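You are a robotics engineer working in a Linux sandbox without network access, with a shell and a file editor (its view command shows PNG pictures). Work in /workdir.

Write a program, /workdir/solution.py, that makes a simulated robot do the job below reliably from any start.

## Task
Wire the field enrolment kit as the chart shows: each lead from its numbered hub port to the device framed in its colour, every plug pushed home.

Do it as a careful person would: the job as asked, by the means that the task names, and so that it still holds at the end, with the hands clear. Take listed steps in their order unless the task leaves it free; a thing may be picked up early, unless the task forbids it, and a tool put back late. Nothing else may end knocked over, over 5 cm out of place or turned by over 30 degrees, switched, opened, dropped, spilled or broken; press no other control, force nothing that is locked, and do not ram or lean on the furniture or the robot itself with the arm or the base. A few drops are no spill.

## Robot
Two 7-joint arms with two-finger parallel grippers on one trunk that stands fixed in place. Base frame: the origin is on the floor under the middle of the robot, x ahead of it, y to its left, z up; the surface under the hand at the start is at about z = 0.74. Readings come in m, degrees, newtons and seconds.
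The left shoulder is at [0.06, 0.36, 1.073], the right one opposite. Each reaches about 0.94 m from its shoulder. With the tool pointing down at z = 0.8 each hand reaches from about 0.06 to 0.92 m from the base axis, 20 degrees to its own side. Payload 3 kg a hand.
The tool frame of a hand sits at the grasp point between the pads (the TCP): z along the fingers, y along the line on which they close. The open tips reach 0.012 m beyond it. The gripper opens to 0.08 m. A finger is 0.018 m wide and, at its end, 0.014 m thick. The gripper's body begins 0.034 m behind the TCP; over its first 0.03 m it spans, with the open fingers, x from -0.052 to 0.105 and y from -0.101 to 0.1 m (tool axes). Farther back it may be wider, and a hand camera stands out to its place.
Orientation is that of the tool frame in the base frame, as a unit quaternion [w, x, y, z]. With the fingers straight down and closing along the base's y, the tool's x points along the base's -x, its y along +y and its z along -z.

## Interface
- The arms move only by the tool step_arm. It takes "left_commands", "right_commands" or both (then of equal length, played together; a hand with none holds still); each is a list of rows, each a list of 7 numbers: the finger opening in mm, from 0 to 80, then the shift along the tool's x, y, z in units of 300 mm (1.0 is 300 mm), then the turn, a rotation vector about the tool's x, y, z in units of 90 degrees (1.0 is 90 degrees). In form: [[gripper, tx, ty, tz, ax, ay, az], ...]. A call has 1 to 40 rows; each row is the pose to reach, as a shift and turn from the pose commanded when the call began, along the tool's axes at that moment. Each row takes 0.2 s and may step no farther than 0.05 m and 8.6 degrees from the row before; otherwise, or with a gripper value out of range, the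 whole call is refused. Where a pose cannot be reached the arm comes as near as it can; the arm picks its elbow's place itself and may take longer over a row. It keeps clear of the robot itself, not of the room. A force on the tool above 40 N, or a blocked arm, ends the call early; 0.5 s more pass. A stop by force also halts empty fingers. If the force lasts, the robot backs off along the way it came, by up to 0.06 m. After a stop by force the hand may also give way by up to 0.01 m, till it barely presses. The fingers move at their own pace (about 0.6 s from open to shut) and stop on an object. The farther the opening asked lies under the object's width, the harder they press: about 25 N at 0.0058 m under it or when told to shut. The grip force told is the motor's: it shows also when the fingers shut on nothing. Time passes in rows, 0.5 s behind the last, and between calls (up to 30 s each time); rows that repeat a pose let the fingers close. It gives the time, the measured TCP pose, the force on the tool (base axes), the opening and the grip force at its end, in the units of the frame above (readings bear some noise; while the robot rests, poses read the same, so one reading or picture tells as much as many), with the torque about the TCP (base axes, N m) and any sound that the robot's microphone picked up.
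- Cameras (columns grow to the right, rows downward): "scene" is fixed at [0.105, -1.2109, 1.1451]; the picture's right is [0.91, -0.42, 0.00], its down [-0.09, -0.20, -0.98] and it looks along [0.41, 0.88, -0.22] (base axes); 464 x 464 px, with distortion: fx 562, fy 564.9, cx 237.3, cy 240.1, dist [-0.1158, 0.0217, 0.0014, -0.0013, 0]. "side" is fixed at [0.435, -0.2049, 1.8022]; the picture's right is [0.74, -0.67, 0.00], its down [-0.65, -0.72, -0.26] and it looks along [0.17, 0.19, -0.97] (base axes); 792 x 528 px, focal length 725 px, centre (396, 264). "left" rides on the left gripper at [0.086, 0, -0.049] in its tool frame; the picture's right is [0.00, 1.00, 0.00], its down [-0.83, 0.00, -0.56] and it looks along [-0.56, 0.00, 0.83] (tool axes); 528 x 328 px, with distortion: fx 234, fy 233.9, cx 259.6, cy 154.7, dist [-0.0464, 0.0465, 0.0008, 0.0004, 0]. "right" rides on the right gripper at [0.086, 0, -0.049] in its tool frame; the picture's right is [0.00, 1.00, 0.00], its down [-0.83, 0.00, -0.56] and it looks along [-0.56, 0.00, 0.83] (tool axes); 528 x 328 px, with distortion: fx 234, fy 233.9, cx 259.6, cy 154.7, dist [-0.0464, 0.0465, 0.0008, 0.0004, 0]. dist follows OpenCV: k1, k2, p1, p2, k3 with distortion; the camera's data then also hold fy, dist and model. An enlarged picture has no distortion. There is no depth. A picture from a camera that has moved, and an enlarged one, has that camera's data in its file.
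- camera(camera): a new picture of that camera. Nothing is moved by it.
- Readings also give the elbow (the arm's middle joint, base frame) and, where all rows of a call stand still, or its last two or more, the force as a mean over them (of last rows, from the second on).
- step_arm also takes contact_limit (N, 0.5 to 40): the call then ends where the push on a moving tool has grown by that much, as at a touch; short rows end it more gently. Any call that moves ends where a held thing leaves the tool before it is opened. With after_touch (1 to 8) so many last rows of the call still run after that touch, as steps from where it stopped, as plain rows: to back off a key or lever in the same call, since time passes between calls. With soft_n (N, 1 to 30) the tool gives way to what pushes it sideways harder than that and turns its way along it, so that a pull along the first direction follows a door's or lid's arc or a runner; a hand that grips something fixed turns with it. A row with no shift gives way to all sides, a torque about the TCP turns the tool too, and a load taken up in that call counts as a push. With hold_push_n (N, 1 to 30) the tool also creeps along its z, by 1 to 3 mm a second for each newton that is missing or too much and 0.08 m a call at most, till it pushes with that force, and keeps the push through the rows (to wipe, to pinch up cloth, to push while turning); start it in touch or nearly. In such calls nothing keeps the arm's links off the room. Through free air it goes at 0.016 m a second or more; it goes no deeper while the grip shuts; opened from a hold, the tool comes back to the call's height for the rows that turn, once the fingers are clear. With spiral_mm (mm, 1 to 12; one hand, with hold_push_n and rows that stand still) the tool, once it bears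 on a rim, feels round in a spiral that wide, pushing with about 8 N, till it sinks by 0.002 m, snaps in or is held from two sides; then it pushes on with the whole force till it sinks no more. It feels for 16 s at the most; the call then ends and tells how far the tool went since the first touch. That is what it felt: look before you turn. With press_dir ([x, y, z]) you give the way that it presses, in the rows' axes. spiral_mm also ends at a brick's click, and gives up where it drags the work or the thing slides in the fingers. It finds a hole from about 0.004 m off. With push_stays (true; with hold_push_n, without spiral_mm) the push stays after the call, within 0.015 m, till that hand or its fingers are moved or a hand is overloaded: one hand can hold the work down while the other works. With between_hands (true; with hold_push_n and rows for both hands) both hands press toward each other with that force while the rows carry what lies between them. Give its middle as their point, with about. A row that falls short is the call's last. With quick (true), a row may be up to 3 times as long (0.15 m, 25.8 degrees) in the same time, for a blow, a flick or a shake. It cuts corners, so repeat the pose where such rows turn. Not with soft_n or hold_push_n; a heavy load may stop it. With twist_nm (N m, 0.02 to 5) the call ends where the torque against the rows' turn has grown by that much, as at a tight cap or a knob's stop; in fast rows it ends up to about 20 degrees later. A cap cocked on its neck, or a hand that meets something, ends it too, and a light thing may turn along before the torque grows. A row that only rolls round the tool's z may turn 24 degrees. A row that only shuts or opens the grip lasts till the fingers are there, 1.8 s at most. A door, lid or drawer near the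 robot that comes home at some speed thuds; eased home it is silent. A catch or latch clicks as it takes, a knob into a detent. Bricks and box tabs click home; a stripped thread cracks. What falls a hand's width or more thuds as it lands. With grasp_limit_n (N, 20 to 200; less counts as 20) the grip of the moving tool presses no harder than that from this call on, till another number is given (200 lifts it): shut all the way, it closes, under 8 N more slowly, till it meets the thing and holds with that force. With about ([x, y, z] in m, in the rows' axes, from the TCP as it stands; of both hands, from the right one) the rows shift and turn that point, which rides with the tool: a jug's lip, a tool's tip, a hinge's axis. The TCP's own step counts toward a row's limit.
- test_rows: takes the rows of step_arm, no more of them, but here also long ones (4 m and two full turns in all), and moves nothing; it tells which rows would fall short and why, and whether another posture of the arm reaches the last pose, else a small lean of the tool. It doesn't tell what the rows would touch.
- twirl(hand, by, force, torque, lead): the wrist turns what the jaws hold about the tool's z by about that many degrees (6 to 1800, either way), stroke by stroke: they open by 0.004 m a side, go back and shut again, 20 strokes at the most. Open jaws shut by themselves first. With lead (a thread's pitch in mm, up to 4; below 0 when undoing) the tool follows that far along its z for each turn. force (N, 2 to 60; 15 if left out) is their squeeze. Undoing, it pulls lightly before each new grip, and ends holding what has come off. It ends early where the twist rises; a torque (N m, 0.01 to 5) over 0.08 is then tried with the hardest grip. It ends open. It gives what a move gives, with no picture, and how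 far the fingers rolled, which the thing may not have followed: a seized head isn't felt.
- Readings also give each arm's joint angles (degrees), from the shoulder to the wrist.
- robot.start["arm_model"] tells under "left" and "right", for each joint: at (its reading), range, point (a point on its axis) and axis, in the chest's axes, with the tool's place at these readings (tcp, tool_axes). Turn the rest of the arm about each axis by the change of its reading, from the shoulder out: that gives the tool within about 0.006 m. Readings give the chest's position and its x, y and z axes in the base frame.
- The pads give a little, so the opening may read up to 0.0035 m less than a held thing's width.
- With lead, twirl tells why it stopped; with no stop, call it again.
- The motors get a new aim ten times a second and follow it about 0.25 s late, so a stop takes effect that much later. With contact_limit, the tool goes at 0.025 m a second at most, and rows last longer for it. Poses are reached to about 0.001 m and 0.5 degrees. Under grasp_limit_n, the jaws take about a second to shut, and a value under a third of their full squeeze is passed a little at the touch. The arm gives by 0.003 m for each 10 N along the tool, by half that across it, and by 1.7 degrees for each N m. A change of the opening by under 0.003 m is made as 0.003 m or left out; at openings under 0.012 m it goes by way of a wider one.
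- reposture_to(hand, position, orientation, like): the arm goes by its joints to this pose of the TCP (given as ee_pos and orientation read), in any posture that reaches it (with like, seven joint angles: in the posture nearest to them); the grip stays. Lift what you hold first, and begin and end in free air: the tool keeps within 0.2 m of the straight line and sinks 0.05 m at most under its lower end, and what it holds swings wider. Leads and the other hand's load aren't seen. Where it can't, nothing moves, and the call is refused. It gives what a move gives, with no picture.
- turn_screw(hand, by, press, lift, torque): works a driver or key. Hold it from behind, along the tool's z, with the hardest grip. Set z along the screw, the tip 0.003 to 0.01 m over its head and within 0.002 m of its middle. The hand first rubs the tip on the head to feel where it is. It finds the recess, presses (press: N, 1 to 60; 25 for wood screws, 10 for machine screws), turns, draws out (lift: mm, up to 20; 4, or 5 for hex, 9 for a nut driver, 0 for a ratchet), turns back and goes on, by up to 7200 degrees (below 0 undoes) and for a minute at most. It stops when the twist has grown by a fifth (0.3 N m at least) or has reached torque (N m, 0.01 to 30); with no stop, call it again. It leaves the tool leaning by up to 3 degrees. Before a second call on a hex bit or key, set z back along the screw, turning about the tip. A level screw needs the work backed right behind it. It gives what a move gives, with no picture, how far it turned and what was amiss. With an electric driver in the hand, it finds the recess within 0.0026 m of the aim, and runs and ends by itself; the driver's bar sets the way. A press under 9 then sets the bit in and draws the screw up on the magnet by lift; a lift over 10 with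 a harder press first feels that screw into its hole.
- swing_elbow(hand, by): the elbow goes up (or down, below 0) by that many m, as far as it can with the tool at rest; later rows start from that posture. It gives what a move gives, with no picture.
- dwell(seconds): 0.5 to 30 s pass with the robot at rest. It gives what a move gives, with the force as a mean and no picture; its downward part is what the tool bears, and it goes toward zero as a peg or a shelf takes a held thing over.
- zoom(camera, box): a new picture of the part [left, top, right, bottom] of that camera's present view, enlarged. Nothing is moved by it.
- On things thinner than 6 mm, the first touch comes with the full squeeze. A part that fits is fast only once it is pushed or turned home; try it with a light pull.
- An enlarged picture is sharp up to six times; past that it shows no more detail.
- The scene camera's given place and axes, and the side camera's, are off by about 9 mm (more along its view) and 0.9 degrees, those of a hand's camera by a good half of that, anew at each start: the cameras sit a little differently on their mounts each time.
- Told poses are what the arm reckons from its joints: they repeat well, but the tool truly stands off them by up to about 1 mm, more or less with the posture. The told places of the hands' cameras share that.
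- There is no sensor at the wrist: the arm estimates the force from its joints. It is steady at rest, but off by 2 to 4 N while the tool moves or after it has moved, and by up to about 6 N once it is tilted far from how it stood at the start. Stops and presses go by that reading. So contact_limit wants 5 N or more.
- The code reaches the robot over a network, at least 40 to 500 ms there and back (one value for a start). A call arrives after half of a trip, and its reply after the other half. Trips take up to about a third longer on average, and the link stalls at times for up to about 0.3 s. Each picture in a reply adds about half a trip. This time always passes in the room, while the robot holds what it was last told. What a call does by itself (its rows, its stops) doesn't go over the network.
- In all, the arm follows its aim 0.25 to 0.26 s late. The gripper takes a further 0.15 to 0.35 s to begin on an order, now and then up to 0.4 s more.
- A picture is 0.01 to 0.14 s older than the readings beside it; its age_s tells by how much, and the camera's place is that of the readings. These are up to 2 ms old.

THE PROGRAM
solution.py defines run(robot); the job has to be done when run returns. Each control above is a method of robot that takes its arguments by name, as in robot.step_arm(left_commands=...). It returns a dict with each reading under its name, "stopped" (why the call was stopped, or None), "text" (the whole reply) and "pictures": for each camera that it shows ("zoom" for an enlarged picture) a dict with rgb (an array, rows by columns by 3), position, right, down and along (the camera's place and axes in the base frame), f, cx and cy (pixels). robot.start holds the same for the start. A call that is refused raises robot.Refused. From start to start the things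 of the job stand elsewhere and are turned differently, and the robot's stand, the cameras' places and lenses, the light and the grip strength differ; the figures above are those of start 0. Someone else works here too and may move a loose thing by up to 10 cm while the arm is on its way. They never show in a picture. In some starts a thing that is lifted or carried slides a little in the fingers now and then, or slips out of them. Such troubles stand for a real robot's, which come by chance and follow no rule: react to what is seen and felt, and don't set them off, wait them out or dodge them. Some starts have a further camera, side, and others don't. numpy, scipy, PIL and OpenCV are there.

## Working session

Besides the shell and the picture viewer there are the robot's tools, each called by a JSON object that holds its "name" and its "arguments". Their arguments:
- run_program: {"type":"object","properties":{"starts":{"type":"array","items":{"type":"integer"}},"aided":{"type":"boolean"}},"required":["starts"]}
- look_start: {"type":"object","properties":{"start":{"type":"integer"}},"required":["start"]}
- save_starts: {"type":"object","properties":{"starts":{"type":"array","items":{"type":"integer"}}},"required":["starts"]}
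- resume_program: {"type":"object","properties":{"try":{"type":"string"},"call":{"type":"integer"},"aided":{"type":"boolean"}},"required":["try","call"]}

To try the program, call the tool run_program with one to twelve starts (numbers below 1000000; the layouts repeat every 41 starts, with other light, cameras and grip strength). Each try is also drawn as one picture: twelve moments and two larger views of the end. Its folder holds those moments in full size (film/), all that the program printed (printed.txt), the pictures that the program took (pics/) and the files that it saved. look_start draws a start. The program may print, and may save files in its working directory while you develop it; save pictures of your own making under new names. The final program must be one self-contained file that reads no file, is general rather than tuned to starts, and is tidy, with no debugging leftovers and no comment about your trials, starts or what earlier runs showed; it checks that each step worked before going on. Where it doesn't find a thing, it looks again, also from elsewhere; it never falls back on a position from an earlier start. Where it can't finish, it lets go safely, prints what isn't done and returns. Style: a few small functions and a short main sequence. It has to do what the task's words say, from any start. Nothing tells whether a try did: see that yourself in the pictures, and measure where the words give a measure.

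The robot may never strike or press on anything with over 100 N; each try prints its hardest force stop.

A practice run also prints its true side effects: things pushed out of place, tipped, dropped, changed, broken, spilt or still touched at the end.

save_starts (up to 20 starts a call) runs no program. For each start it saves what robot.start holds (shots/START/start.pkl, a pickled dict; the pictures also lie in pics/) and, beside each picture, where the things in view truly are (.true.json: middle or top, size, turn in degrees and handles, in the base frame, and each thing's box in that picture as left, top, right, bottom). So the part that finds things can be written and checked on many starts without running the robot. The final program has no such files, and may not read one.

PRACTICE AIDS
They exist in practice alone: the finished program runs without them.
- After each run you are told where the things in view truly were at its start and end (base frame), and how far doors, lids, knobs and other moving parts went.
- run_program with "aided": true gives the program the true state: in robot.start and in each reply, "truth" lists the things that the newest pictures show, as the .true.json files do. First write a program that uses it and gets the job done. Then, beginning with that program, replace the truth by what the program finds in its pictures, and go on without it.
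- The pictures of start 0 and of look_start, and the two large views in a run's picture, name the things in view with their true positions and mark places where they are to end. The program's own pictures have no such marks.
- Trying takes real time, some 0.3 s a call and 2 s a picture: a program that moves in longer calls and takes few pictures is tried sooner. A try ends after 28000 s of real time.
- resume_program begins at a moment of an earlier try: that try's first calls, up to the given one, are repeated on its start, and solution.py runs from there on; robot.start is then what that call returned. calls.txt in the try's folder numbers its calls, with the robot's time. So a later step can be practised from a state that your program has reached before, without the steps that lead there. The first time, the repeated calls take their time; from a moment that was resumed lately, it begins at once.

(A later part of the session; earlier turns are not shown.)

View /workdir/v/fin_043_0.png

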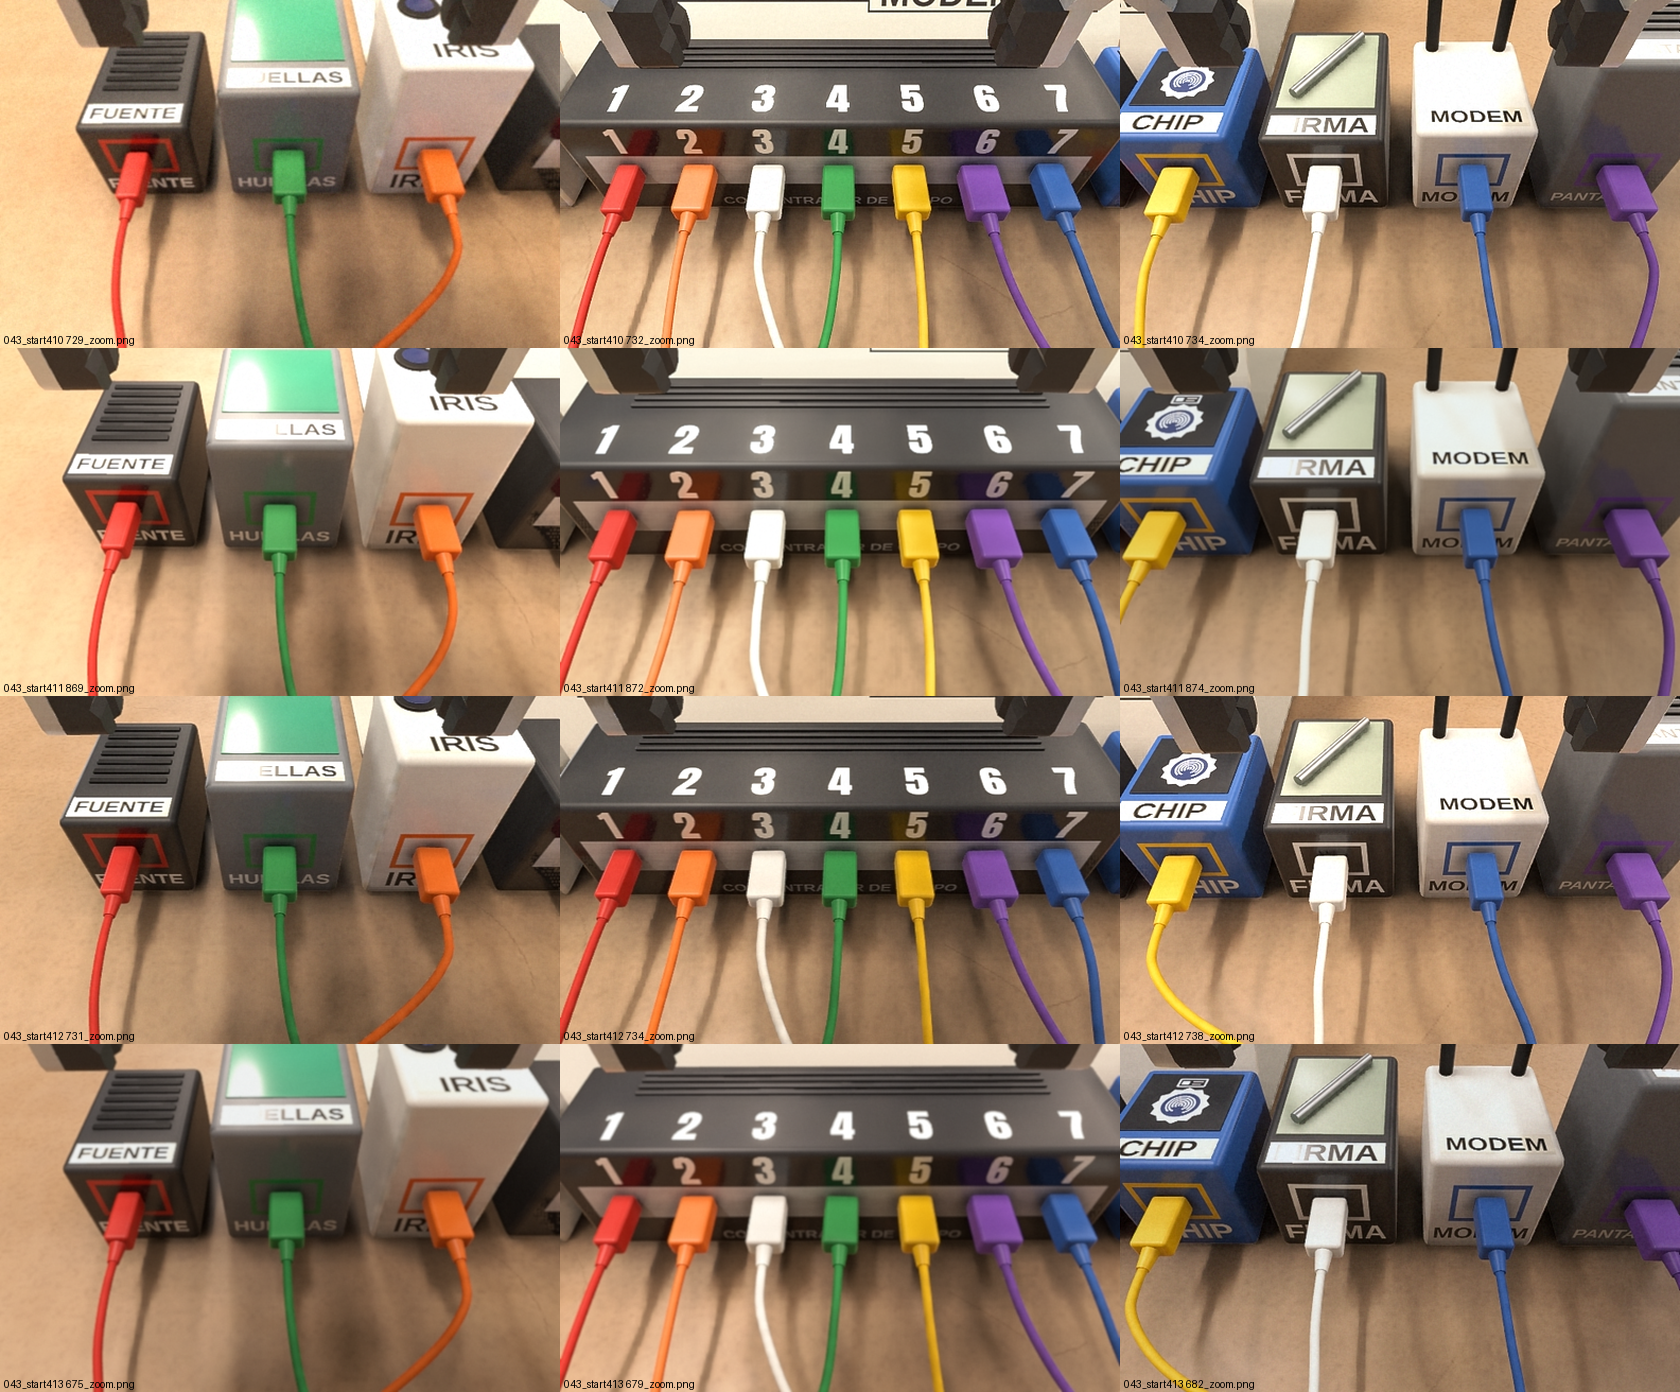

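View /workdir/v/fin_043_1.png

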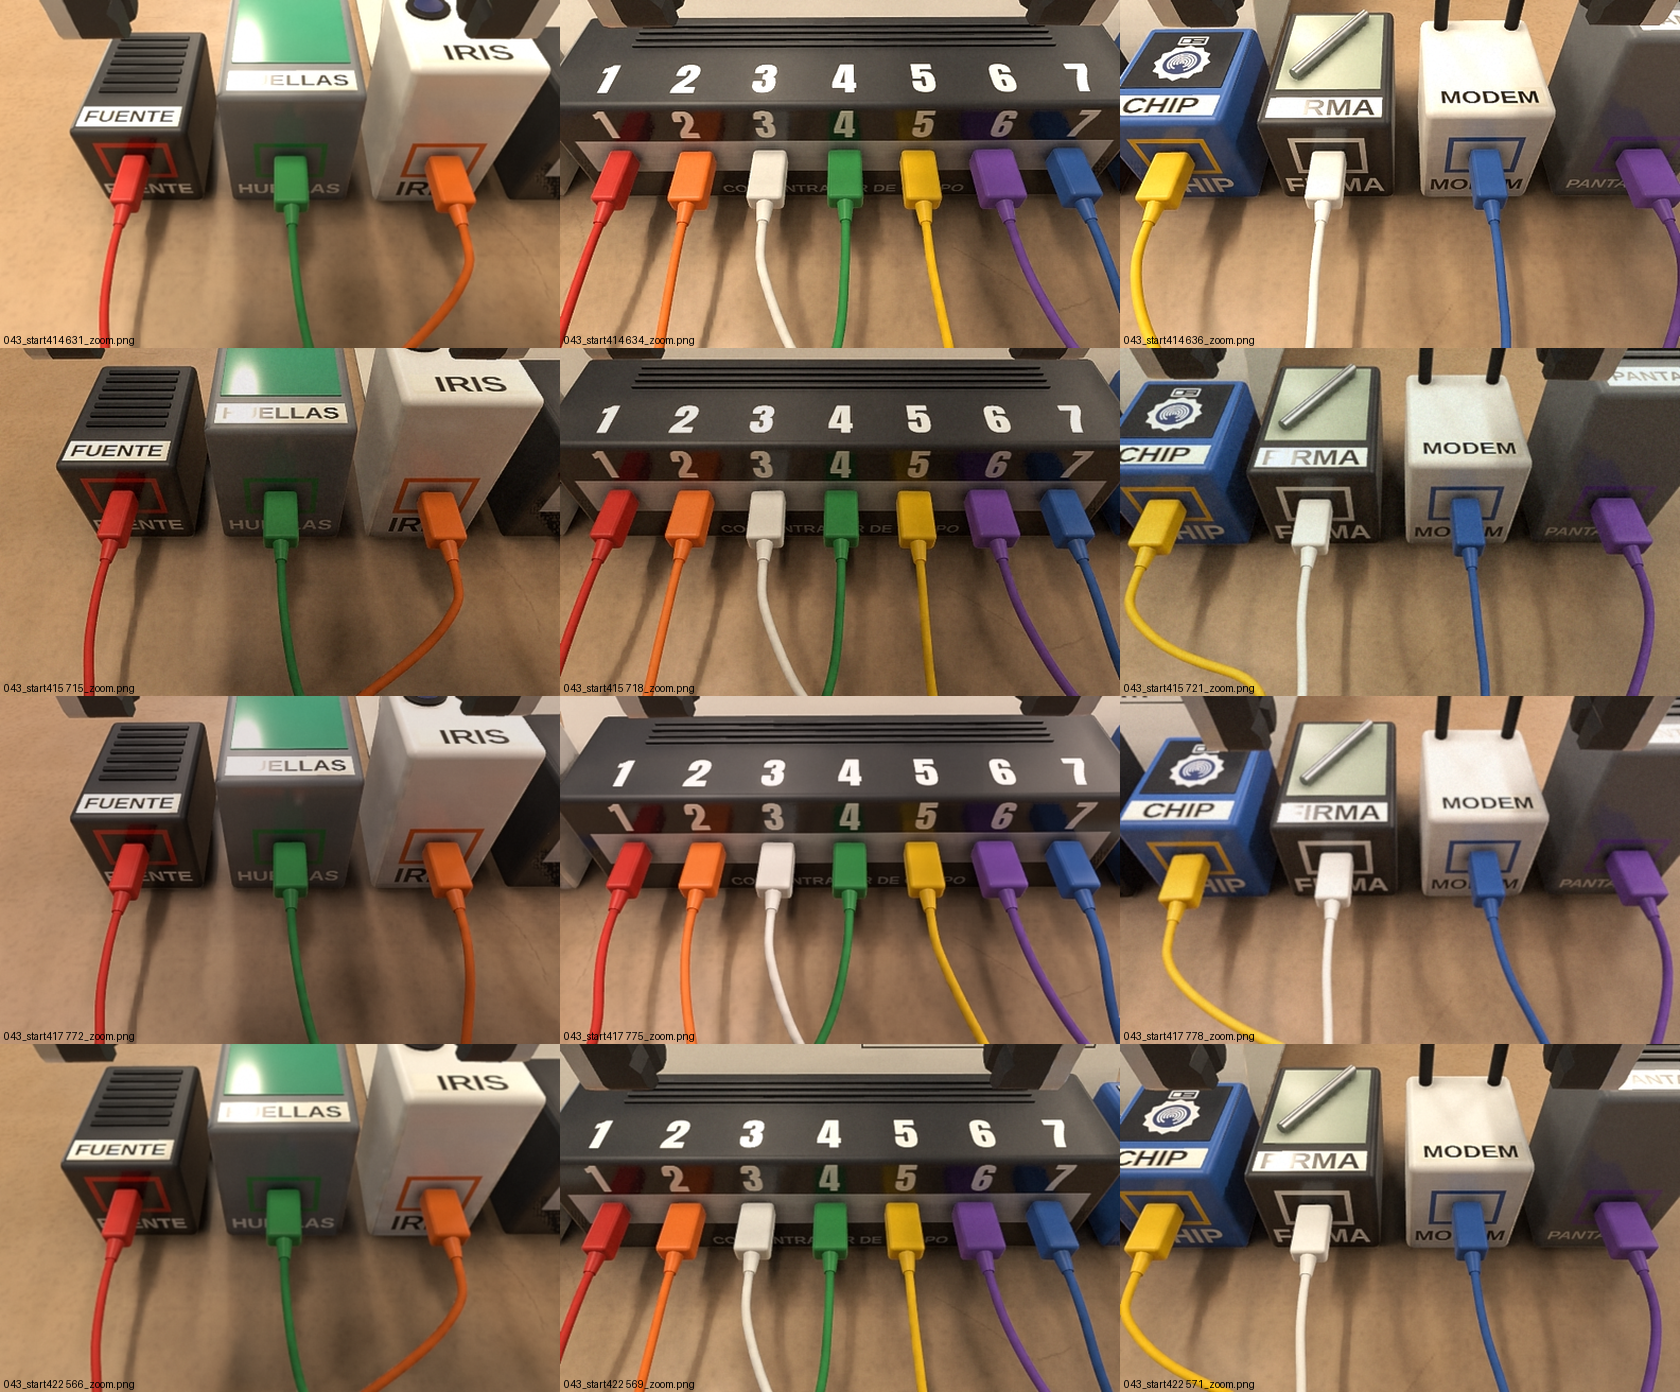

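View /workdir/v/fin_043_2.png

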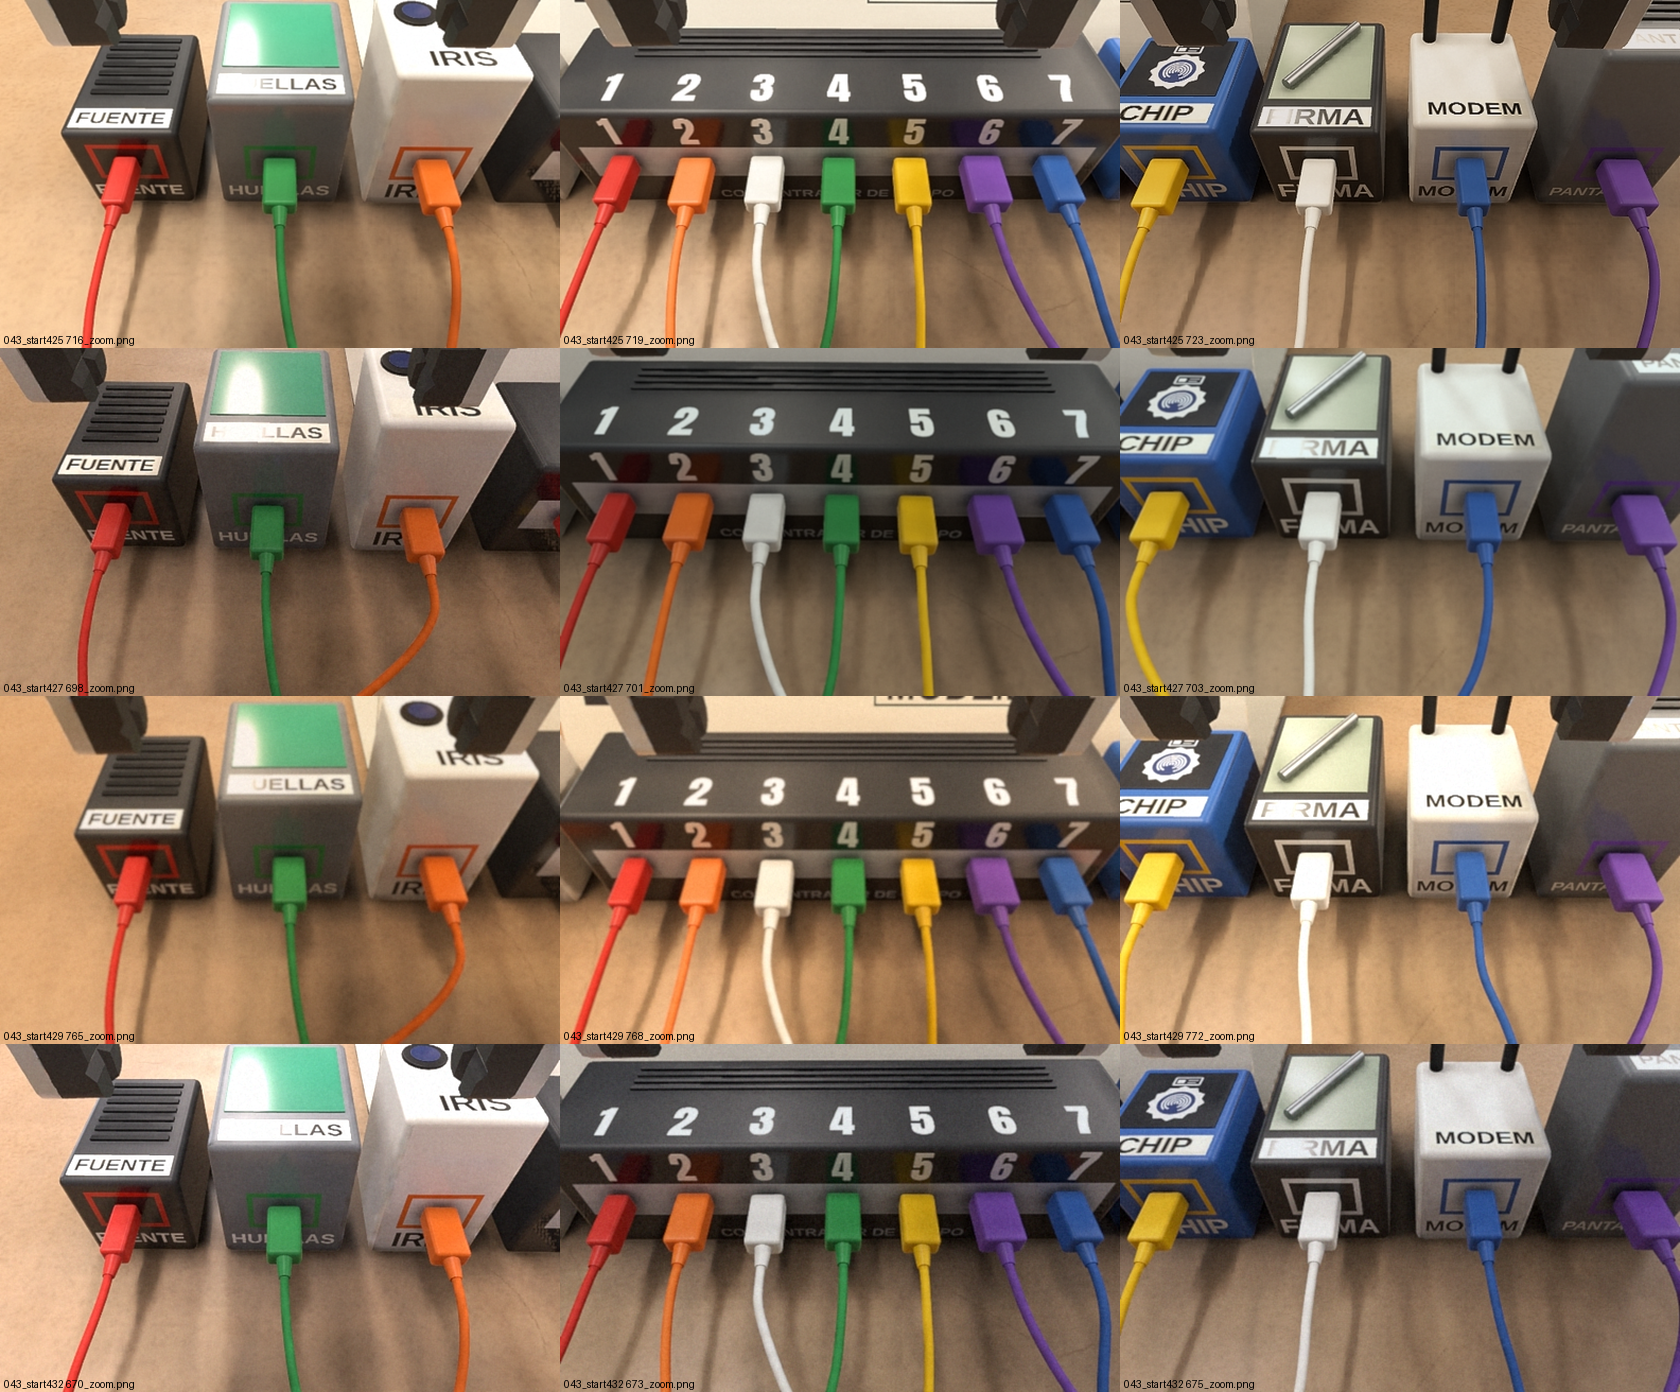

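{"name": "run_program", "arguments": {"starts": [435,444,445,446,449,443,447,428,437,416,418,419], "aided": false}}

```text
start 435: the program ran to its end; ended at 1861 s after 746 calls; force stops 0; side effects: none; picture: runs/044_start435/film.png
truly, at the start (base frame, m): red lead middle [0.465, 0.042, 0.743]; red plug middle [0.427, 0.312, 0.746], turned 8.0 degrees; red plug middle [0.503, -0.228, 0.746], turned -172.0 degrees; green lead middle [0.401, -0.066, 0.743]; green plug middle [0.386, 0.206, 0.745], turned 3.0 degrees; green plug middle [0.413, -0.337, 0.745], turned 178.0 degrees; orange lead middle [0.617, -0.14, 0.743]; orange plug middle [0.615, 0.132, 0.745], turned 4.0 degrees; orange plug middle [0.598, -0.412, 0.745], turned 175.0 degrees; yellow lead middle [0.517, -0.141, 0.743]; yellow plug middle [0.52, 0.131, 0.745], turned -1.0 degrees; yellow plug middle [0.514, -0.414, 0.745], turned 179.0 degrees; white lead middle [0.66, -0.052, 0.743]; white plug middle [0.656, 0.221, 0.745], turned 2.0 degrees; white plug middle [0.661, -0.324, 0.745], turned 180.0 degrees; blue lead middle [0.595, -0.05, 0.743]
truly, at the end (base frame, m): red lead middle [0.538, 0.188, 0.757]; red plug middle [0.67, 0.31, 0.78], turned -90.0 degrees; red plug middle [0.67, 0.064, 0.78], turned -90.0 degrees; green lead middle [0.542, 0.086, 0.76]; green plug middle [0.67, 0.228, 0.78], turned -90.0 degrees; green plug middle [0.669, -0.05, 0.78], turned -90.0 degrees; orange lead middle [0.547, 0.128, 0.757]; orange plug middle [0.669, 0.148, 0.78], turned -93.0 degrees; orange plug middle [0.669, 0.026, 0.78], turned -90.0 degrees; yellow lead middle [0.531, -0.16, 0.757]; yellow plug middle [0.669, -0.088, 0.78], turned -91.0 degrees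; yellow plug middle [0.669, -0.247, 0.78], turned -90.0 degrees; white lead middle [0.548, -0.172, 0.757]; white plug middle [0.669, -0.013, 0.78], turned -89.0 degrees; white plug middle [0.669, -0.327, 0.78], turned -90.0 degrees; blue lead middle [0.539, -0.292, 0.755]

start 444: the program ran to its end; ended at 1574 s after 693 calls; force stops 0; side effects: none; picture: runs/044_start444/film.png
truly, at the start (base frame, m): red lead middle [0.539, 0.05, 0.743]; red plug middle [0.55, 0.323, 0.746], turned -2.0 degrees; red plug middle [0.527, -0.222, 0.746], turned 178.0 degrees; green lead middle [0.409, 0.03, 0.743]; green plug middle [0.451, 0.297, 0.745], turned -6.0 degrees; green plug middle [0.373, -0.237, 0.745], turned -178.0 degrees; orange lead middle [0.518, -0.026, 0.743]; orange plug middle [0.521, 0.247, 0.745], turned -1.0 degrees; orange plug middle [0.515, -0.298, 0.745], turned 179.0 degrees; yellow lead middle [0.477, -0.057, 0.743]; yellow plug middle [0.485, 0.216, 0.745], turned -2.0 degrees; yellow plug middle [0.469, -0.329, 0.745], turned 178.0 degrees; white lead middle [0.556, -0.105, 0.743]; white plug middle [0.57, 0.167, 0.745], turned -3.0 degrees; white plug middle [0.543, -0.377, 0.745], turned 177.0 degrees; blue lead middle [0.59, 0.025, 0.743]
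truly, at the end (base frame, m): red lead middle [0.503, 0.158, 0.754]; red plug middle [0.62, 0.31, 0.78], turned -90.0 degrees; red plug middle [0.62, 0.064, 0.78], turned -90.0 degrees; green lead middle [0.492, 0.087, 0.76]; green plug middle [0.619, 0.228, 0.78], turned -90.0 degrees; green plug middle [0.619, -0.05, 0.78], turned -90.0 degrees; orange lead middle [0.483, 0.096, 0.756]; orange plug middle [0.619, 0.147, 0.78], turned -92.0 degrees; orange plug middle [0.619, 0.026, 0.78], turned -90.0 degrees; yellow lead middle [0.481, -0.161, 0.757]; yellow plug middle [0.619, -0.088, 0.78], turned -90.0 degrees; yellow plug middle [0.619, -0.247, 0.78], turned -90.0 degrees; white lead middle [0.499, -0.174, 0.757]; white plug middle [0.619, -0.012, 0.78], turned -90.0 degrees; white plug middle [0.619, -0.327, 0.78], turned -90.0 degrees; blue lead middle [0.49, -0.297, 0.755]

start 445: the program ran to its end; ended at 1328 s after 619 calls; force stops 0; side effects: none; picture: runs/044_start445/film.png
truly, at the start (base frame, m): red lead middle [0.559, 0.02, 0.743]; red plug middle [0.508, 0.287, 0.746], turned 9.0 degrees; red plug middle [0.621, -0.245, 0.746], turned -169.0 degrees; green lead middle [0.368, -0.102, 0.743]; green plug middle [0.406, 0.167, 0.746], turned -16.0 degrees; green plug middle [0.348, -0.374, 0.745], turned 176.0 degrees; orange lead middle [0.527, -0.055, 0.746]; orange plug middle [0.614, 0.196, 0.748], turned -28.0 degrees; orange plug middle [0.513, -0.323, 0.745], turned -180.0 degrees; yellow lead middle [0.465, -0.058, 0.743]; yellow plug middle [0.465, 0.214, 0.745], turned 0.0 degrees; yellow plug middle [0.465, -0.331, 0.745], turned -180.0 degrees; white lead middle [0.547, 0.009, 0.743]; white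 plug middle [0.549, 0.275, 0.745], turned 12.0 degrees; white plug middle [0.552, -0.255, 0.746], turned -162.0 degrees; blue lead middle [0.563, -0.117, 0.744]
truly, at the end (base frame, m): red lead middle [0.489, 0.198, 0.756]; red plug middle [0.62, 0.31, 0.78], turned -90.0 degrees; red plug middle [0.619, 0.064, 0.78], turned -90.0 degrees; green lead middle [0.491, 0.087, 0.76]; green plug middle [0.619, 0.228, 0.779], turned -90.0 degrees; green plug middle [0.619, -0.05, 0.78], turned -90.0 degrees; orange lead middle [0.482, 0.099, 0.756]; orange plug middle [0.619, 0.147, 0.78], turned -91.0 degrees; orange plug middle [0.619, 0.026, 0.779], turned -89.0 degrees; yellow lead middle [0.494, -0.19, 0.758]; yellow plug middle [0.619, -0.088, 0.78], turned -90.0 degrees; yellow plug middle [0.619, -0.247, 0.779], turned -89.0 degrees; white lead middle [0.502, -0.183, 0.757]; white plug middle [0.619, -0.012, 0.78], turned -90.0 degrees; white plug middle [0.619, -0.327, 0.78], turned -90.0 degrees; blue lead middle [0.498, -0.264, 0.757]

start 446: the program ran to its end; ended at 1545 s after 668 calls; force stops 0; side effects: none; picture: runs/044_start446/film.png
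truly, at the start (base frame, m): red lead middle [0.455, -0.038, 0.743]; red plug middle [0.445, 0.235, 0.746], turned 2.0 degrees; red plug middle [0.464, -0.31, 0.746], turned -178.0 degrees; green lead middle [0.403, 0.134, 0.743]; green plug middle [0.467, 0.399, 0.745], turned -11.0 degrees; green plug middle [0.345, -0.131, 0.745], turned 177.0 degrees; orange lead middle [0.513, 0.05, 0.743]; orange plug middle [0.513, 0.323, 0.745], turned 0.0 degrees; orange plug middle [0.513, -0.223, 0.745], turned 180.0 degrees; yellow lead middle [0.484, 0.123, 0.743]; yellow plug middle [0.485, 0.394, 0.745], turned -8.0 degrees; yellow plug middle [0.484, -0.149, 0.745], turned 177.0 degrees; white lead middle [0.596, 0.1, 0.743]; white plug middle [0.595, 0.372, 0.745], turned 0.0 degrees; white plug middle [0.597, -0.173, 0.745], turned -180.0 degrees; blue lead middle [0.545, 0.05, 0.743]
truly, at the end (base frame, m): red lead middle [0.489, 0.285, 0.757]; red plug middle [0.619, 0.41, 0.78], turned -90.0 degrees; red plug middle [0.62, 0.164, 0.78], turned -90.0 degrees; green lead middle [0.492, 0.189, 0.757]; green plug middle [0.619, 0.328, 0.779], turned -90.0 degrees; green plug middle [0.619, 0.05, 0.78], turned -90.0 degrees; orange lead middle [0.499, 0.225, 0.757]; orange plug middle [0.619, 0.247, 0.78], turned -90.0 degrees; orange plug middle [0.619, 0.126, 0.78], turned -90.0 degrees; yellow lead middle [0.481, -0.06, 0.757]; yellow plug middle [0.619, 0.012, 0.78], turned -90.0 degrees; yellow plug middle [0.619, -0.147, 0.78], turned -90.0 degrees; white lead middle [0.502, -0.077, 0.758]; white plug middle [0.619, 0.088, 0.78], turned -90.0 degrees; white plug middle [0.619, -0.227, 0.78], turned -90.0 degrees; blue lead middle [0.488, -0.19, 0.755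]

start 449: the program ran to its end; ended at 1477 s after 643 calls; force stops 0; side effects: none; picture: runs/044_start449/film.png
truly, at the start (base frame, m): red lead middle [0.467, -0.049, 0.743]; red plug middle [0.492, 0.222, 0.746], turned -4.0 degrees; red plug middle [0.45, -0.321, 0.746], turned 175.0 degrees; green lead middle [0.392, 0.019, 0.743]; green plug middle [0.385, 0.291, 0.745], turned 1.0 degrees; green plug middle [0.398, -0.254, 0.745], turned -179.0 degrees; orange lead middle [0.563, 0.05, 0.743]; orange plug middle [0.562, 0.322, 0.745], turned 0.0 degrees; orange plug middle [0.563, -0.223, 0.745], turned 180.0 degrees; yellow lead middle [0.618, 0.147, 0.743]; yellow plug middle [0.578, 0.41, 0.745], turned -4.0 degrees; yellow plug middle [0.619, -0.112, 0.745], turned 156.0 degrees; white lead middle [0.669, 0.08, 0.743]; white plug middle [0.652, 0.351, 0.745], turned 1.0 degrees; white plug middle [0.664, -0.192, 0.745], turned 171.0 degrees; blue lead middle [0.596, 0.05, 0.744]
truly, at the end (base frame, m): red lead middle [0.537, 0.289, 0.757]; red plug middle [0.67, 0.41, 0.78], turned -90.0 degrees; red plug middle [0.669, 0.164, 0.78], turned -90.0 degrees; green lead middle [0.542, 0.186, 0.759]; green plug middle [0.67, 0.328, 0.78], turned -90.0 degrees; green plug middle [0.669, 0.05, 0.779], turned -90.0 degrees; orange lead middle [0.548, 0.228, 0.758]; orange plug middle [0.669, 0.247, 0.78], turned -90.0 degrees; orange plug middle [0.669, 0.125, 0.78], turned -90.0 degrees; yellow lead middle [0.556, -0.109, 0.758]; yellow plug middle [0.669, 0.012, 0.78], turned -90.0 degrees; yellow plug middle [0.669, -0.147, 0.78], turned -89.0 degrees; white lead middle [0.55, -0.12, 0.749]; white plug middle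 [0.652, 0.084, 0.745], turned -37.0 degrees; white plug middle [0.669, -0.227, 0.78], turned -90.0 degrees; blue lead middle [0.54, -0.186, 0.756]
Not done: the white lead is not home in its hub socket.

start 443: the program ran to its end; ended at 1686 s after 707 calls; force stops 0; side effects: none; picture: runs/044_start443/film.png
truly, at the start (base frame, m): red lead middle [0.652, -0.076, 0.743]; red plug middle [0.693, 0.194, 0.746], turned -9.0 degrees; red plug middle [0.611, -0.345, 0.746], turned 171.0 degrees; green lead middle [0.452, 0.088, 0.743]; green plug middle [0.451, 0.36, 0.745], turned 0.0 degrees; green plug middle [0.452, -0.185, 0.745], turned -180.0 degrees; orange lead middle [0.644, -0.103, 0.743]; orange plug middle [0.619, 0.169, 0.745], turned 5.0 degrees; orange plug middle [0.669, -0.374, 0.745], turned -175.0 degrees; yellow lead middle [0.592, 0.012, 0.743]; yellow plug middle [0.595, 0.285, 0.745], turned 0.0 degrees; yellow plug middle [0.591, -0.26, 0.745], turned 180.0 degrees; white lead middle [0.683, 0.088, 0.743]; white plug middle [0.66, 0.36, 0.745], turned 5.0 degrees; white plug middle [0.706, -0.183, 0.745], turned -175.0 degrees; blue lead middle [0.645, 0.0, 0.743]
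truly, at the end (base frame, m): red lead middle [0.589, 0.229, 0.756]; red plug middle [0.72, 0.36, 0.78], turned -90.0 degrees; red plug middle [0.72, 0.114, 0.78], turned -90.0 degrees; green lead middle [0.591, 0.138, 0.76]; green plug middle [0.719, 0.278, 0.78], turned -90.0 degrees; green plug middle [0.719, 0.0, 0.78], turned -90.0 degrees; orange lead middle [0.582, 0.151, 0.756]; orange plug middle [0.719, 0.197, 0.78], turned -90.0 degrees; orange plug middle [0.719, 0.075, 0.78], turned -88.0 degrees; yellow lead middle [0.596, -0.15, 0.758]; yellow plug middle [0.719, -0.038, 0.78], turned -90.0 degrees; yellow plug middle [0.719, -0.197, 0.78], turned -89.0 degrees; white lead middle [0.604, -0.13, 0.756]; white plug middle [0.719, 0.038, 0.78], turned -90.0 degrees; white plug middle [0.719, -0.277, 0.78], turned -90.0 degrees; blue lead middle [0.589, -0.24, 0.756]

start 447: the program ran to its end; ended at 1748 s after 744 calls; force stops 1, the hardest at 40 N; side effects: none; picture: runs/044_start447/film.png
truly, at the start (base frame, m): red lead middle [0.339, -0.122, 0.743]; red plug middle [0.358, 0.146, 0.746], turned -1.0 degrees; red plug middle [0.29, -0.386, 0.746], turned -180.0 degrees; green lead middle [0.31, -0.14, 0.744]; green plug middle [0.266, 0.129, 0.745], turned 10.0 degrees; green plug middle [0.355, -0.408, 0.745], turned -166.0 degrees; orange lead middle [0.469, 0.041, 0.743]; orange plug middle [0.428, 0.31, 0.745], turned 8.0 degrees; orange plug middle [0.512, -0.228, 0.745], turned -171.0 degrees; yellow lead middle [0.381, -0.05, 0.743]; yellow plug middle [0.381, 0.222, 0.745], turned 0.0 degrees; yellow plug middle [0.381, -0.323, 0.745], turned 180.0 degrees; white lead middle [0.459, -0.114, 0.743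]; white plug middle [0.462, 0.158, 0.746], turned -2.0 degrees; white plug middle [0.451, -0.386, 0.745], turned 177.0 degrees; blue lead middle [0.415, 0.024, 0.743]
truly, at the end (base frame, m): red lead middle [0.388, 0.179, 0.759]; red plug middle [0.52, 0.31, 0.78], turned -90.0 degrees; red plug middle [0.519, 0.064, 0.78], turned -90.0 degrees; green lead middle [0.393, 0.095, 0.758]; green plug middle [0.519, 0.228, 0.78], turned -90.0 degrees; green plug middle [0.519, -0.05, 0.78], turned -90.0 degrees; orange lead middle [0.399, 0.121, 0.757]; orange plug middle [0.519, 0.147, 0.78], turned -91.0 degrees; orange plug middle [0.519, 0.025, 0.78], turned -89.0 degrees; yellow lead middle [0.381, -0.161, 0.758]; yellow plug middle [0.519, -0.088, 0.78], turned -90.0 degrees; yellow plug middle [0.518, -0.247, 0.78], turned -90.0 degrees; white lead middle [0.405, -0.177, 0.755]; white plug middle [0.519, -0.012, 0.78], turned -90.0 degrees; white plug middle [0.519, -0.327, 0.78], turned -89.0 degrees; blue lead middle [0.388, -0.282, 0.757]

start 428: the program ran to its end; ended at 1902 s after 829 calls; force stops 0; side effects: none; picture: runs/044_start428/film.png
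truly, at the start (base frame, m): red lead middle [0.498, -0.038, 0.743]; red plug middle [0.505, 0.234, 0.746], turned -1.0 degrees; red plug middle [0.491, -0.311, 0.746], turned 179.0 degrees; green lead middle [0.4, -0.037, 0.743]; green plug middle [0.392, 0.235, 0.745], turned 2.0 degrees; green plug middle [0.408, -0.31, 0.745], turned -178.0 degrees; orange lead middle [0.599, 0.127, 0.743]; orange plug middle [0.631, 0.398, 0.745], turned -6.0 degrees; orange plug middle [0.569, -0.144, 0.745], turned 174.0 degrees; yellow lead middle [0.52, 0.044, 0.743]; yellow plug middle [0.515, 0.317, 0.745], turned 1.0 degrees; yellow plug middle [0.524, -0.228, 0.745], turned -179.0 degrees; white lead middle [0.622, 0.136, 0.743]; white plug middle [0.584, 0.405, 0.745], turned 2.0 degrees; white plug middle [0.652, -0.134, 0.745], turned -173.0 degrees; blue lead middle [0.591, 0.065, 0.746]
truly, at the end (base frame, m): red lead middle [0.537, 0.288, 0.758]; red plug middle [0.67, 0.41, 0.78], turned -90.0 degrees; red plug middle [0.668, 0.164, 0.78], turned -90.0 degrees; green lead middle [0.601, 0.128, 0.772]; green plug middle [0.669, 0.326, 0.78], turned -86.0 degrees; green plug middle [0.598, 0.108, 0.75], turned -140.0 degrees; orange lead middle [0.549, 0.229, 0.757]; orange plug middle [0.67, 0.247, 0.78], turned -90.0 degrees; orange plug middle [0.669, 0.126, 0.78], turned -90.0 degrees; yellow lead middle [0.532, -0.076, 0.754]; yellow plug middle [0.669, 0.012, 0.78], turned -90.0 degrees; yellow plug middle [0.669, -0.147, 0.779], turned -89.0 degrees; white lead middle [0.551, -0.079, 0.753]; white plug middle [0.669, 0.088, 0.78], turned -90.0 degrees; white plug middle [0.669, -0.227, 0.78], turned -90.0 degrees; blue lead middle [0.57, -0.133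, 0.764]
Not done: the green lead is not home in its hub socket.

start 437: the program ran to its end; ended at 2538 s after 1205 calls; force stops 1, the hardest at 40 N; side effects: none; picture: runs/044_start437/film.png
truly, at the start (base frame, m): red lead middle [0.549, 0.05, 0.743]; red plug middle [0.549, 0.323, 0.746], turned 0.0 degrees; red plug middle [0.549, -0.223, 0.746], turned 180.0 degrees; green lead middle [0.504, 0.154, 0.743]; green plug middle [0.522, 0.426, 0.745], turned -4.0 degrees; green plug middle [0.487, -0.118, 0.745], turned 176.0 degrees; orange lead middle [0.648, 0.129, 0.743]; orange plug middle [0.693, 0.397, 0.745], turned -4.0 degrees; orange plug middle [0.605, -0.14, 0.745], turned 168.0 degrees; yellow lead middle [0.671, 0.106, 0.747]; yellow plug middle [0.626, 0.373, 0.746], turned 3.0 degrees; yellow plug middle [0.716, -0.161, 0.745], turned -177.0 degrees; white lead middle [0.691, 0.007, 0.743]; white plug middle [0.664, 0.273, 0.747], turned 20.0 degrees; white plug middle [0.705, -0.262, 0.745], turned -175.0 degrees; blue lead middle [0.621, -0.038, 0.743]
truly, at the end (base frame, m): red lead middle [0.588, 0.285, 0.757]; red plug middle [0.72, 0.41, 0.78], turned -90.0 degrees; red plug middle [0.719, 0.164, 0.779], turned -90.0 degrees; green lead middle [0.592, 0.187, 0.759]; green plug middle [0.719, 0.328, 0.78], turned -90.0 degrees; green plug middle [0.719, 0.05, 0.78], turned -90.0 degrees; orange lead middle [0.601, 0.232, 0.756]; orange plug middle [0.719, 0.247, 0.78], turned -91.0 degrees; orange plug middle [0.719, 0.126, 0.78], turned -90.0 degrees; yellow lead middle [0.593, -0.188, 0.753]; yellow plug middle [0.719, 0.012, 0.78], turned -88.0 degrees; yellow plug middle [0.531, -0.441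, 0.75], turned -169.0 degrees; white lead middle [0.599, -0.071, 0.756]; white plug middle [0.719, 0.088, 0.779], turned -90.0 degrees; white plug middle [0.719, -0.227, 0.78], turned -90.0 degrees; blue lead middle [0.592, -0.184, 0.755]
Not done: the yellow lead is not home in its device socket.

start 416: the program ran to its end; ended at 1526 s after 709 calls; force stops 0; side effects: none; picture: runs/044_start416/film.png
truly, at the start (base frame, m): red lead middle [0.532, -0.102, 0.743]; red plug middle [0.544, 0.171, 0.746], turned -3.0 degrees; red plug middle [0.52, -0.374, 0.746], turned 177.0 degrees; green lead middle [0.488, 0.122, 0.747]; green plug middle [0.562, 0.378, 0.745], turned -14.0 degrees; green plug middle [0.465, -0.142, 0.745], turned 175.0 degrees; orange lead middle [0.613, 0.0, 0.743]; orange plug middle [0.613, 0.272, 0.745], turned 0.0 degrees; orange plug middle [0.613, -0.273, 0.745], turned 180.0 degrees; yellow lead middle [0.688, -0.107, 0.743]; yellow plug middle [0.714, 0.164, 0.745], turned -2.0 degrees; yellow plug middle [0.656, -0.378, 0.745], turned 174.0 degrees; white lead middle [0.688, 0.058, 0.743]; white plug middle [0.687, 0.33, 0.745], turned 2.0 degrees; white plug middle [0.695, -0.213, 0.745], turned 178.0 degrees; blue lead middle [0.645, 0.0, 0.743]
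truly, at the end (base frame, m): red lead middle [0.588, 0.231, 0.759]; red plug middle [0.719, 0.36, 0.78], turned -90.0 degrees; red plug middle [0.72, 0.114, 0.78], turned -90.0 degrees; green lead middle [0.592, 0.136, 0.758]; green plug middle [0.719, 0.277, 0.78], turned -90.0 degrees; green plug middle [0.719, 0.0, 0.78], turned -90.0 degrees; orange lead middle [0.595, 0.173, 0.757]; orange plug middle [0.72, 0.197, 0.78], turned -90.0 degrees; orange plug middle [0.719, 0.075, 0.78], turned -90.0 degrees; yellow lead middle [0.604, -0.153, 0.757]; yellow plug middle [0.719, -0.038, 0.78], turned -91.0 degrees; yellow plug middle [0.719, -0.197, 0.78], turned -89.0 degrees; white lead middle [0.6, -0.128, 0.757]; white plug middle [0.719, 0.038, 0.78], turned -90.0 degrees; white plug middle [0.719, -0.277, 0.78], turned -90.0 degrees; blue lead middle [0.599, -0.223, 0.761]

start 418: the program ran to its end; ended at 1389 s after 578 calls; force stops 0; side effects: none; picture: runs/044_start418/film.png
truly, at the start (base frame, m): red lead middle [0.456, -0.172, 0.743]; red plug middle [0.447, 0.1, 0.746], turned 2.0 degrees; red plug middle [0.465, -0.445, 0.746], turned -178.0 degrees; green lead middle [0.368, -0.079, 0.743]; green plug middle [0.376, 0.193, 0.745], turned -2.0 degrees; green plug middle [0.359, -0.351, 0.745], turned 178.0 degrees; orange lead middle [0.505, -0.012, 0.743]; orange plug middle [0.497, 0.26, 0.745], turned 2.0 degrees; orange plug middle [0.514, -0.285, 0.745], turned -178.0 degrees; yellow lead middle [0.478, -0.093, 0.743]; yellow plug middle [0.471, 0.179, 0.745], turned 2.0 degrees; yellow plug middle [0.485, -0.365, 0.745], turned -178.0 degrees; white lead middle [0.558, -0.133, 0.743]; white plug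 middle [0.579, 0.137, 0.745], turned -4.0 degrees; white plug middle [0.543, -0.405, 0.745], turned 176.0 degrees; blue lead middle [0.581, -0.221, 0.743]
truly, at the end (base frame, m): red lead middle [0.488, 0.137, 0.757]; red plug middle [0.62, 0.26, 0.78], turned -90.0 degrees; red plug middle [0.62, 0.014, 0.78], turned -90.0 degrees; green lead middle [0.492, 0.037, 0.759]; green plug middle [0.619, 0.178, 0.78], turned -90.0 degrees; green plug middle [0.619, -0.1, 0.78], turned -91.0 degrees; orange lead middle [0.497, 0.075, 0.757]; orange plug middle [0.619, 0.097, 0.78], turned -90.0 degrees; orange plug middle [0.619, -0.024, 0.78], turned -89.0 degrees; yellow lead middle [0.481, -0.21, 0.757]; yellow plug middle [0.619, -0.138, 0.779], turned -91.0 degrees; yellow plug middle [0.619, -0.297, 0.78], turned -90.0 degrees; white lead middle [0.498, -0.224, 0.757]; white plug middle [0.619, -0.062, 0.78], turned -89.0 degrees; white plug middle [0.619, -0.377, 0.78], turned -90.0 degrees; blue lead middle [0.488, -0.343, 0.755]

start 419: the program ran to its end; ended at 1255 s after 569 calls; force stops 0; side effects: none; picture: runs/044_start419/film.png
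truly, at the start (base frame, m): red lead middle [0.436, -0.121, 0.743]; red plug middle [0.452, 0.151, 0.746], turned -3.0 degrees; red plug middle [0.421, -0.394, 0.746], turned 177.0 degrees; green lead middle [0.38, 0.074, 0.743]; green plug middle [0.413, 0.344, 0.745], turned -7.0 degrees; green plug middle [0.347, -0.197, 0.745], turned 173.0 degrees; orange lead middle [0.6, 0.073, 0.743]; orange plug middle [0.6, 0.345, 0.745], turned -1.0 degrees; orange plug middle [0.592, -0.199, 0.745], turned 173.0 degrees; yellow lead middle [0.491, 0.075, 0.743]; yellow plug middle [0.503, 0.347, 0.745], turned -3.0 degrees; yellow plug middle [0.479, -0.197, 0.745], turned 177.0 degrees; white lead middle [0.565, -0.085, 0.743]; white plug middle [0.566, 0.187, 0.745], turned 1.0 degrees; white plug middle [0.564, -0.357, 0.745], turned 175.0 degrees; blue lead middle [0.55, 0.12, 0.743]
truly, at the end (base frame, m): red lead middle [0.487, 0.236, 0.757]; red plug middle [0.619, 0.36, 0.78], turned -90.0 degrees; red plug middle [0.62, 0.114, 0.78], turned -90.0 degrees; green lead middle [0.492, 0.135, 0.759]; green plug middle [0.619, 0.278, 0.779], turned -89.0 degrees; green plug middle [0.619, 0.0, 0.78], turned -90.0 degrees; orange lead middle [0.493, 0.17, 0.756]; orange plug middle [0.619, 0.197, 0.78], turned -92.0 degrees; orange plug middle [0.619, 0.075, 0.78], turned -89.0 degrees; yellow lead middle [0.502, -0.149, 0.756]; yellow plug middle [0.619, -0.038, 0.78], turned -90.0 degrees; yellow plug middle [0.619, -0.198, 0.779], turned -89.0 degrees; white lead middle [0.507, -0.115, 0.754]; white plug middle [0.619, 0.038, 0.78], turned -90.0 degrees; white plug middle [0.619, -0.278, 0.78], turned -90.0 degrees; blue lead middle [0.503, -0.214, 0.757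]
```

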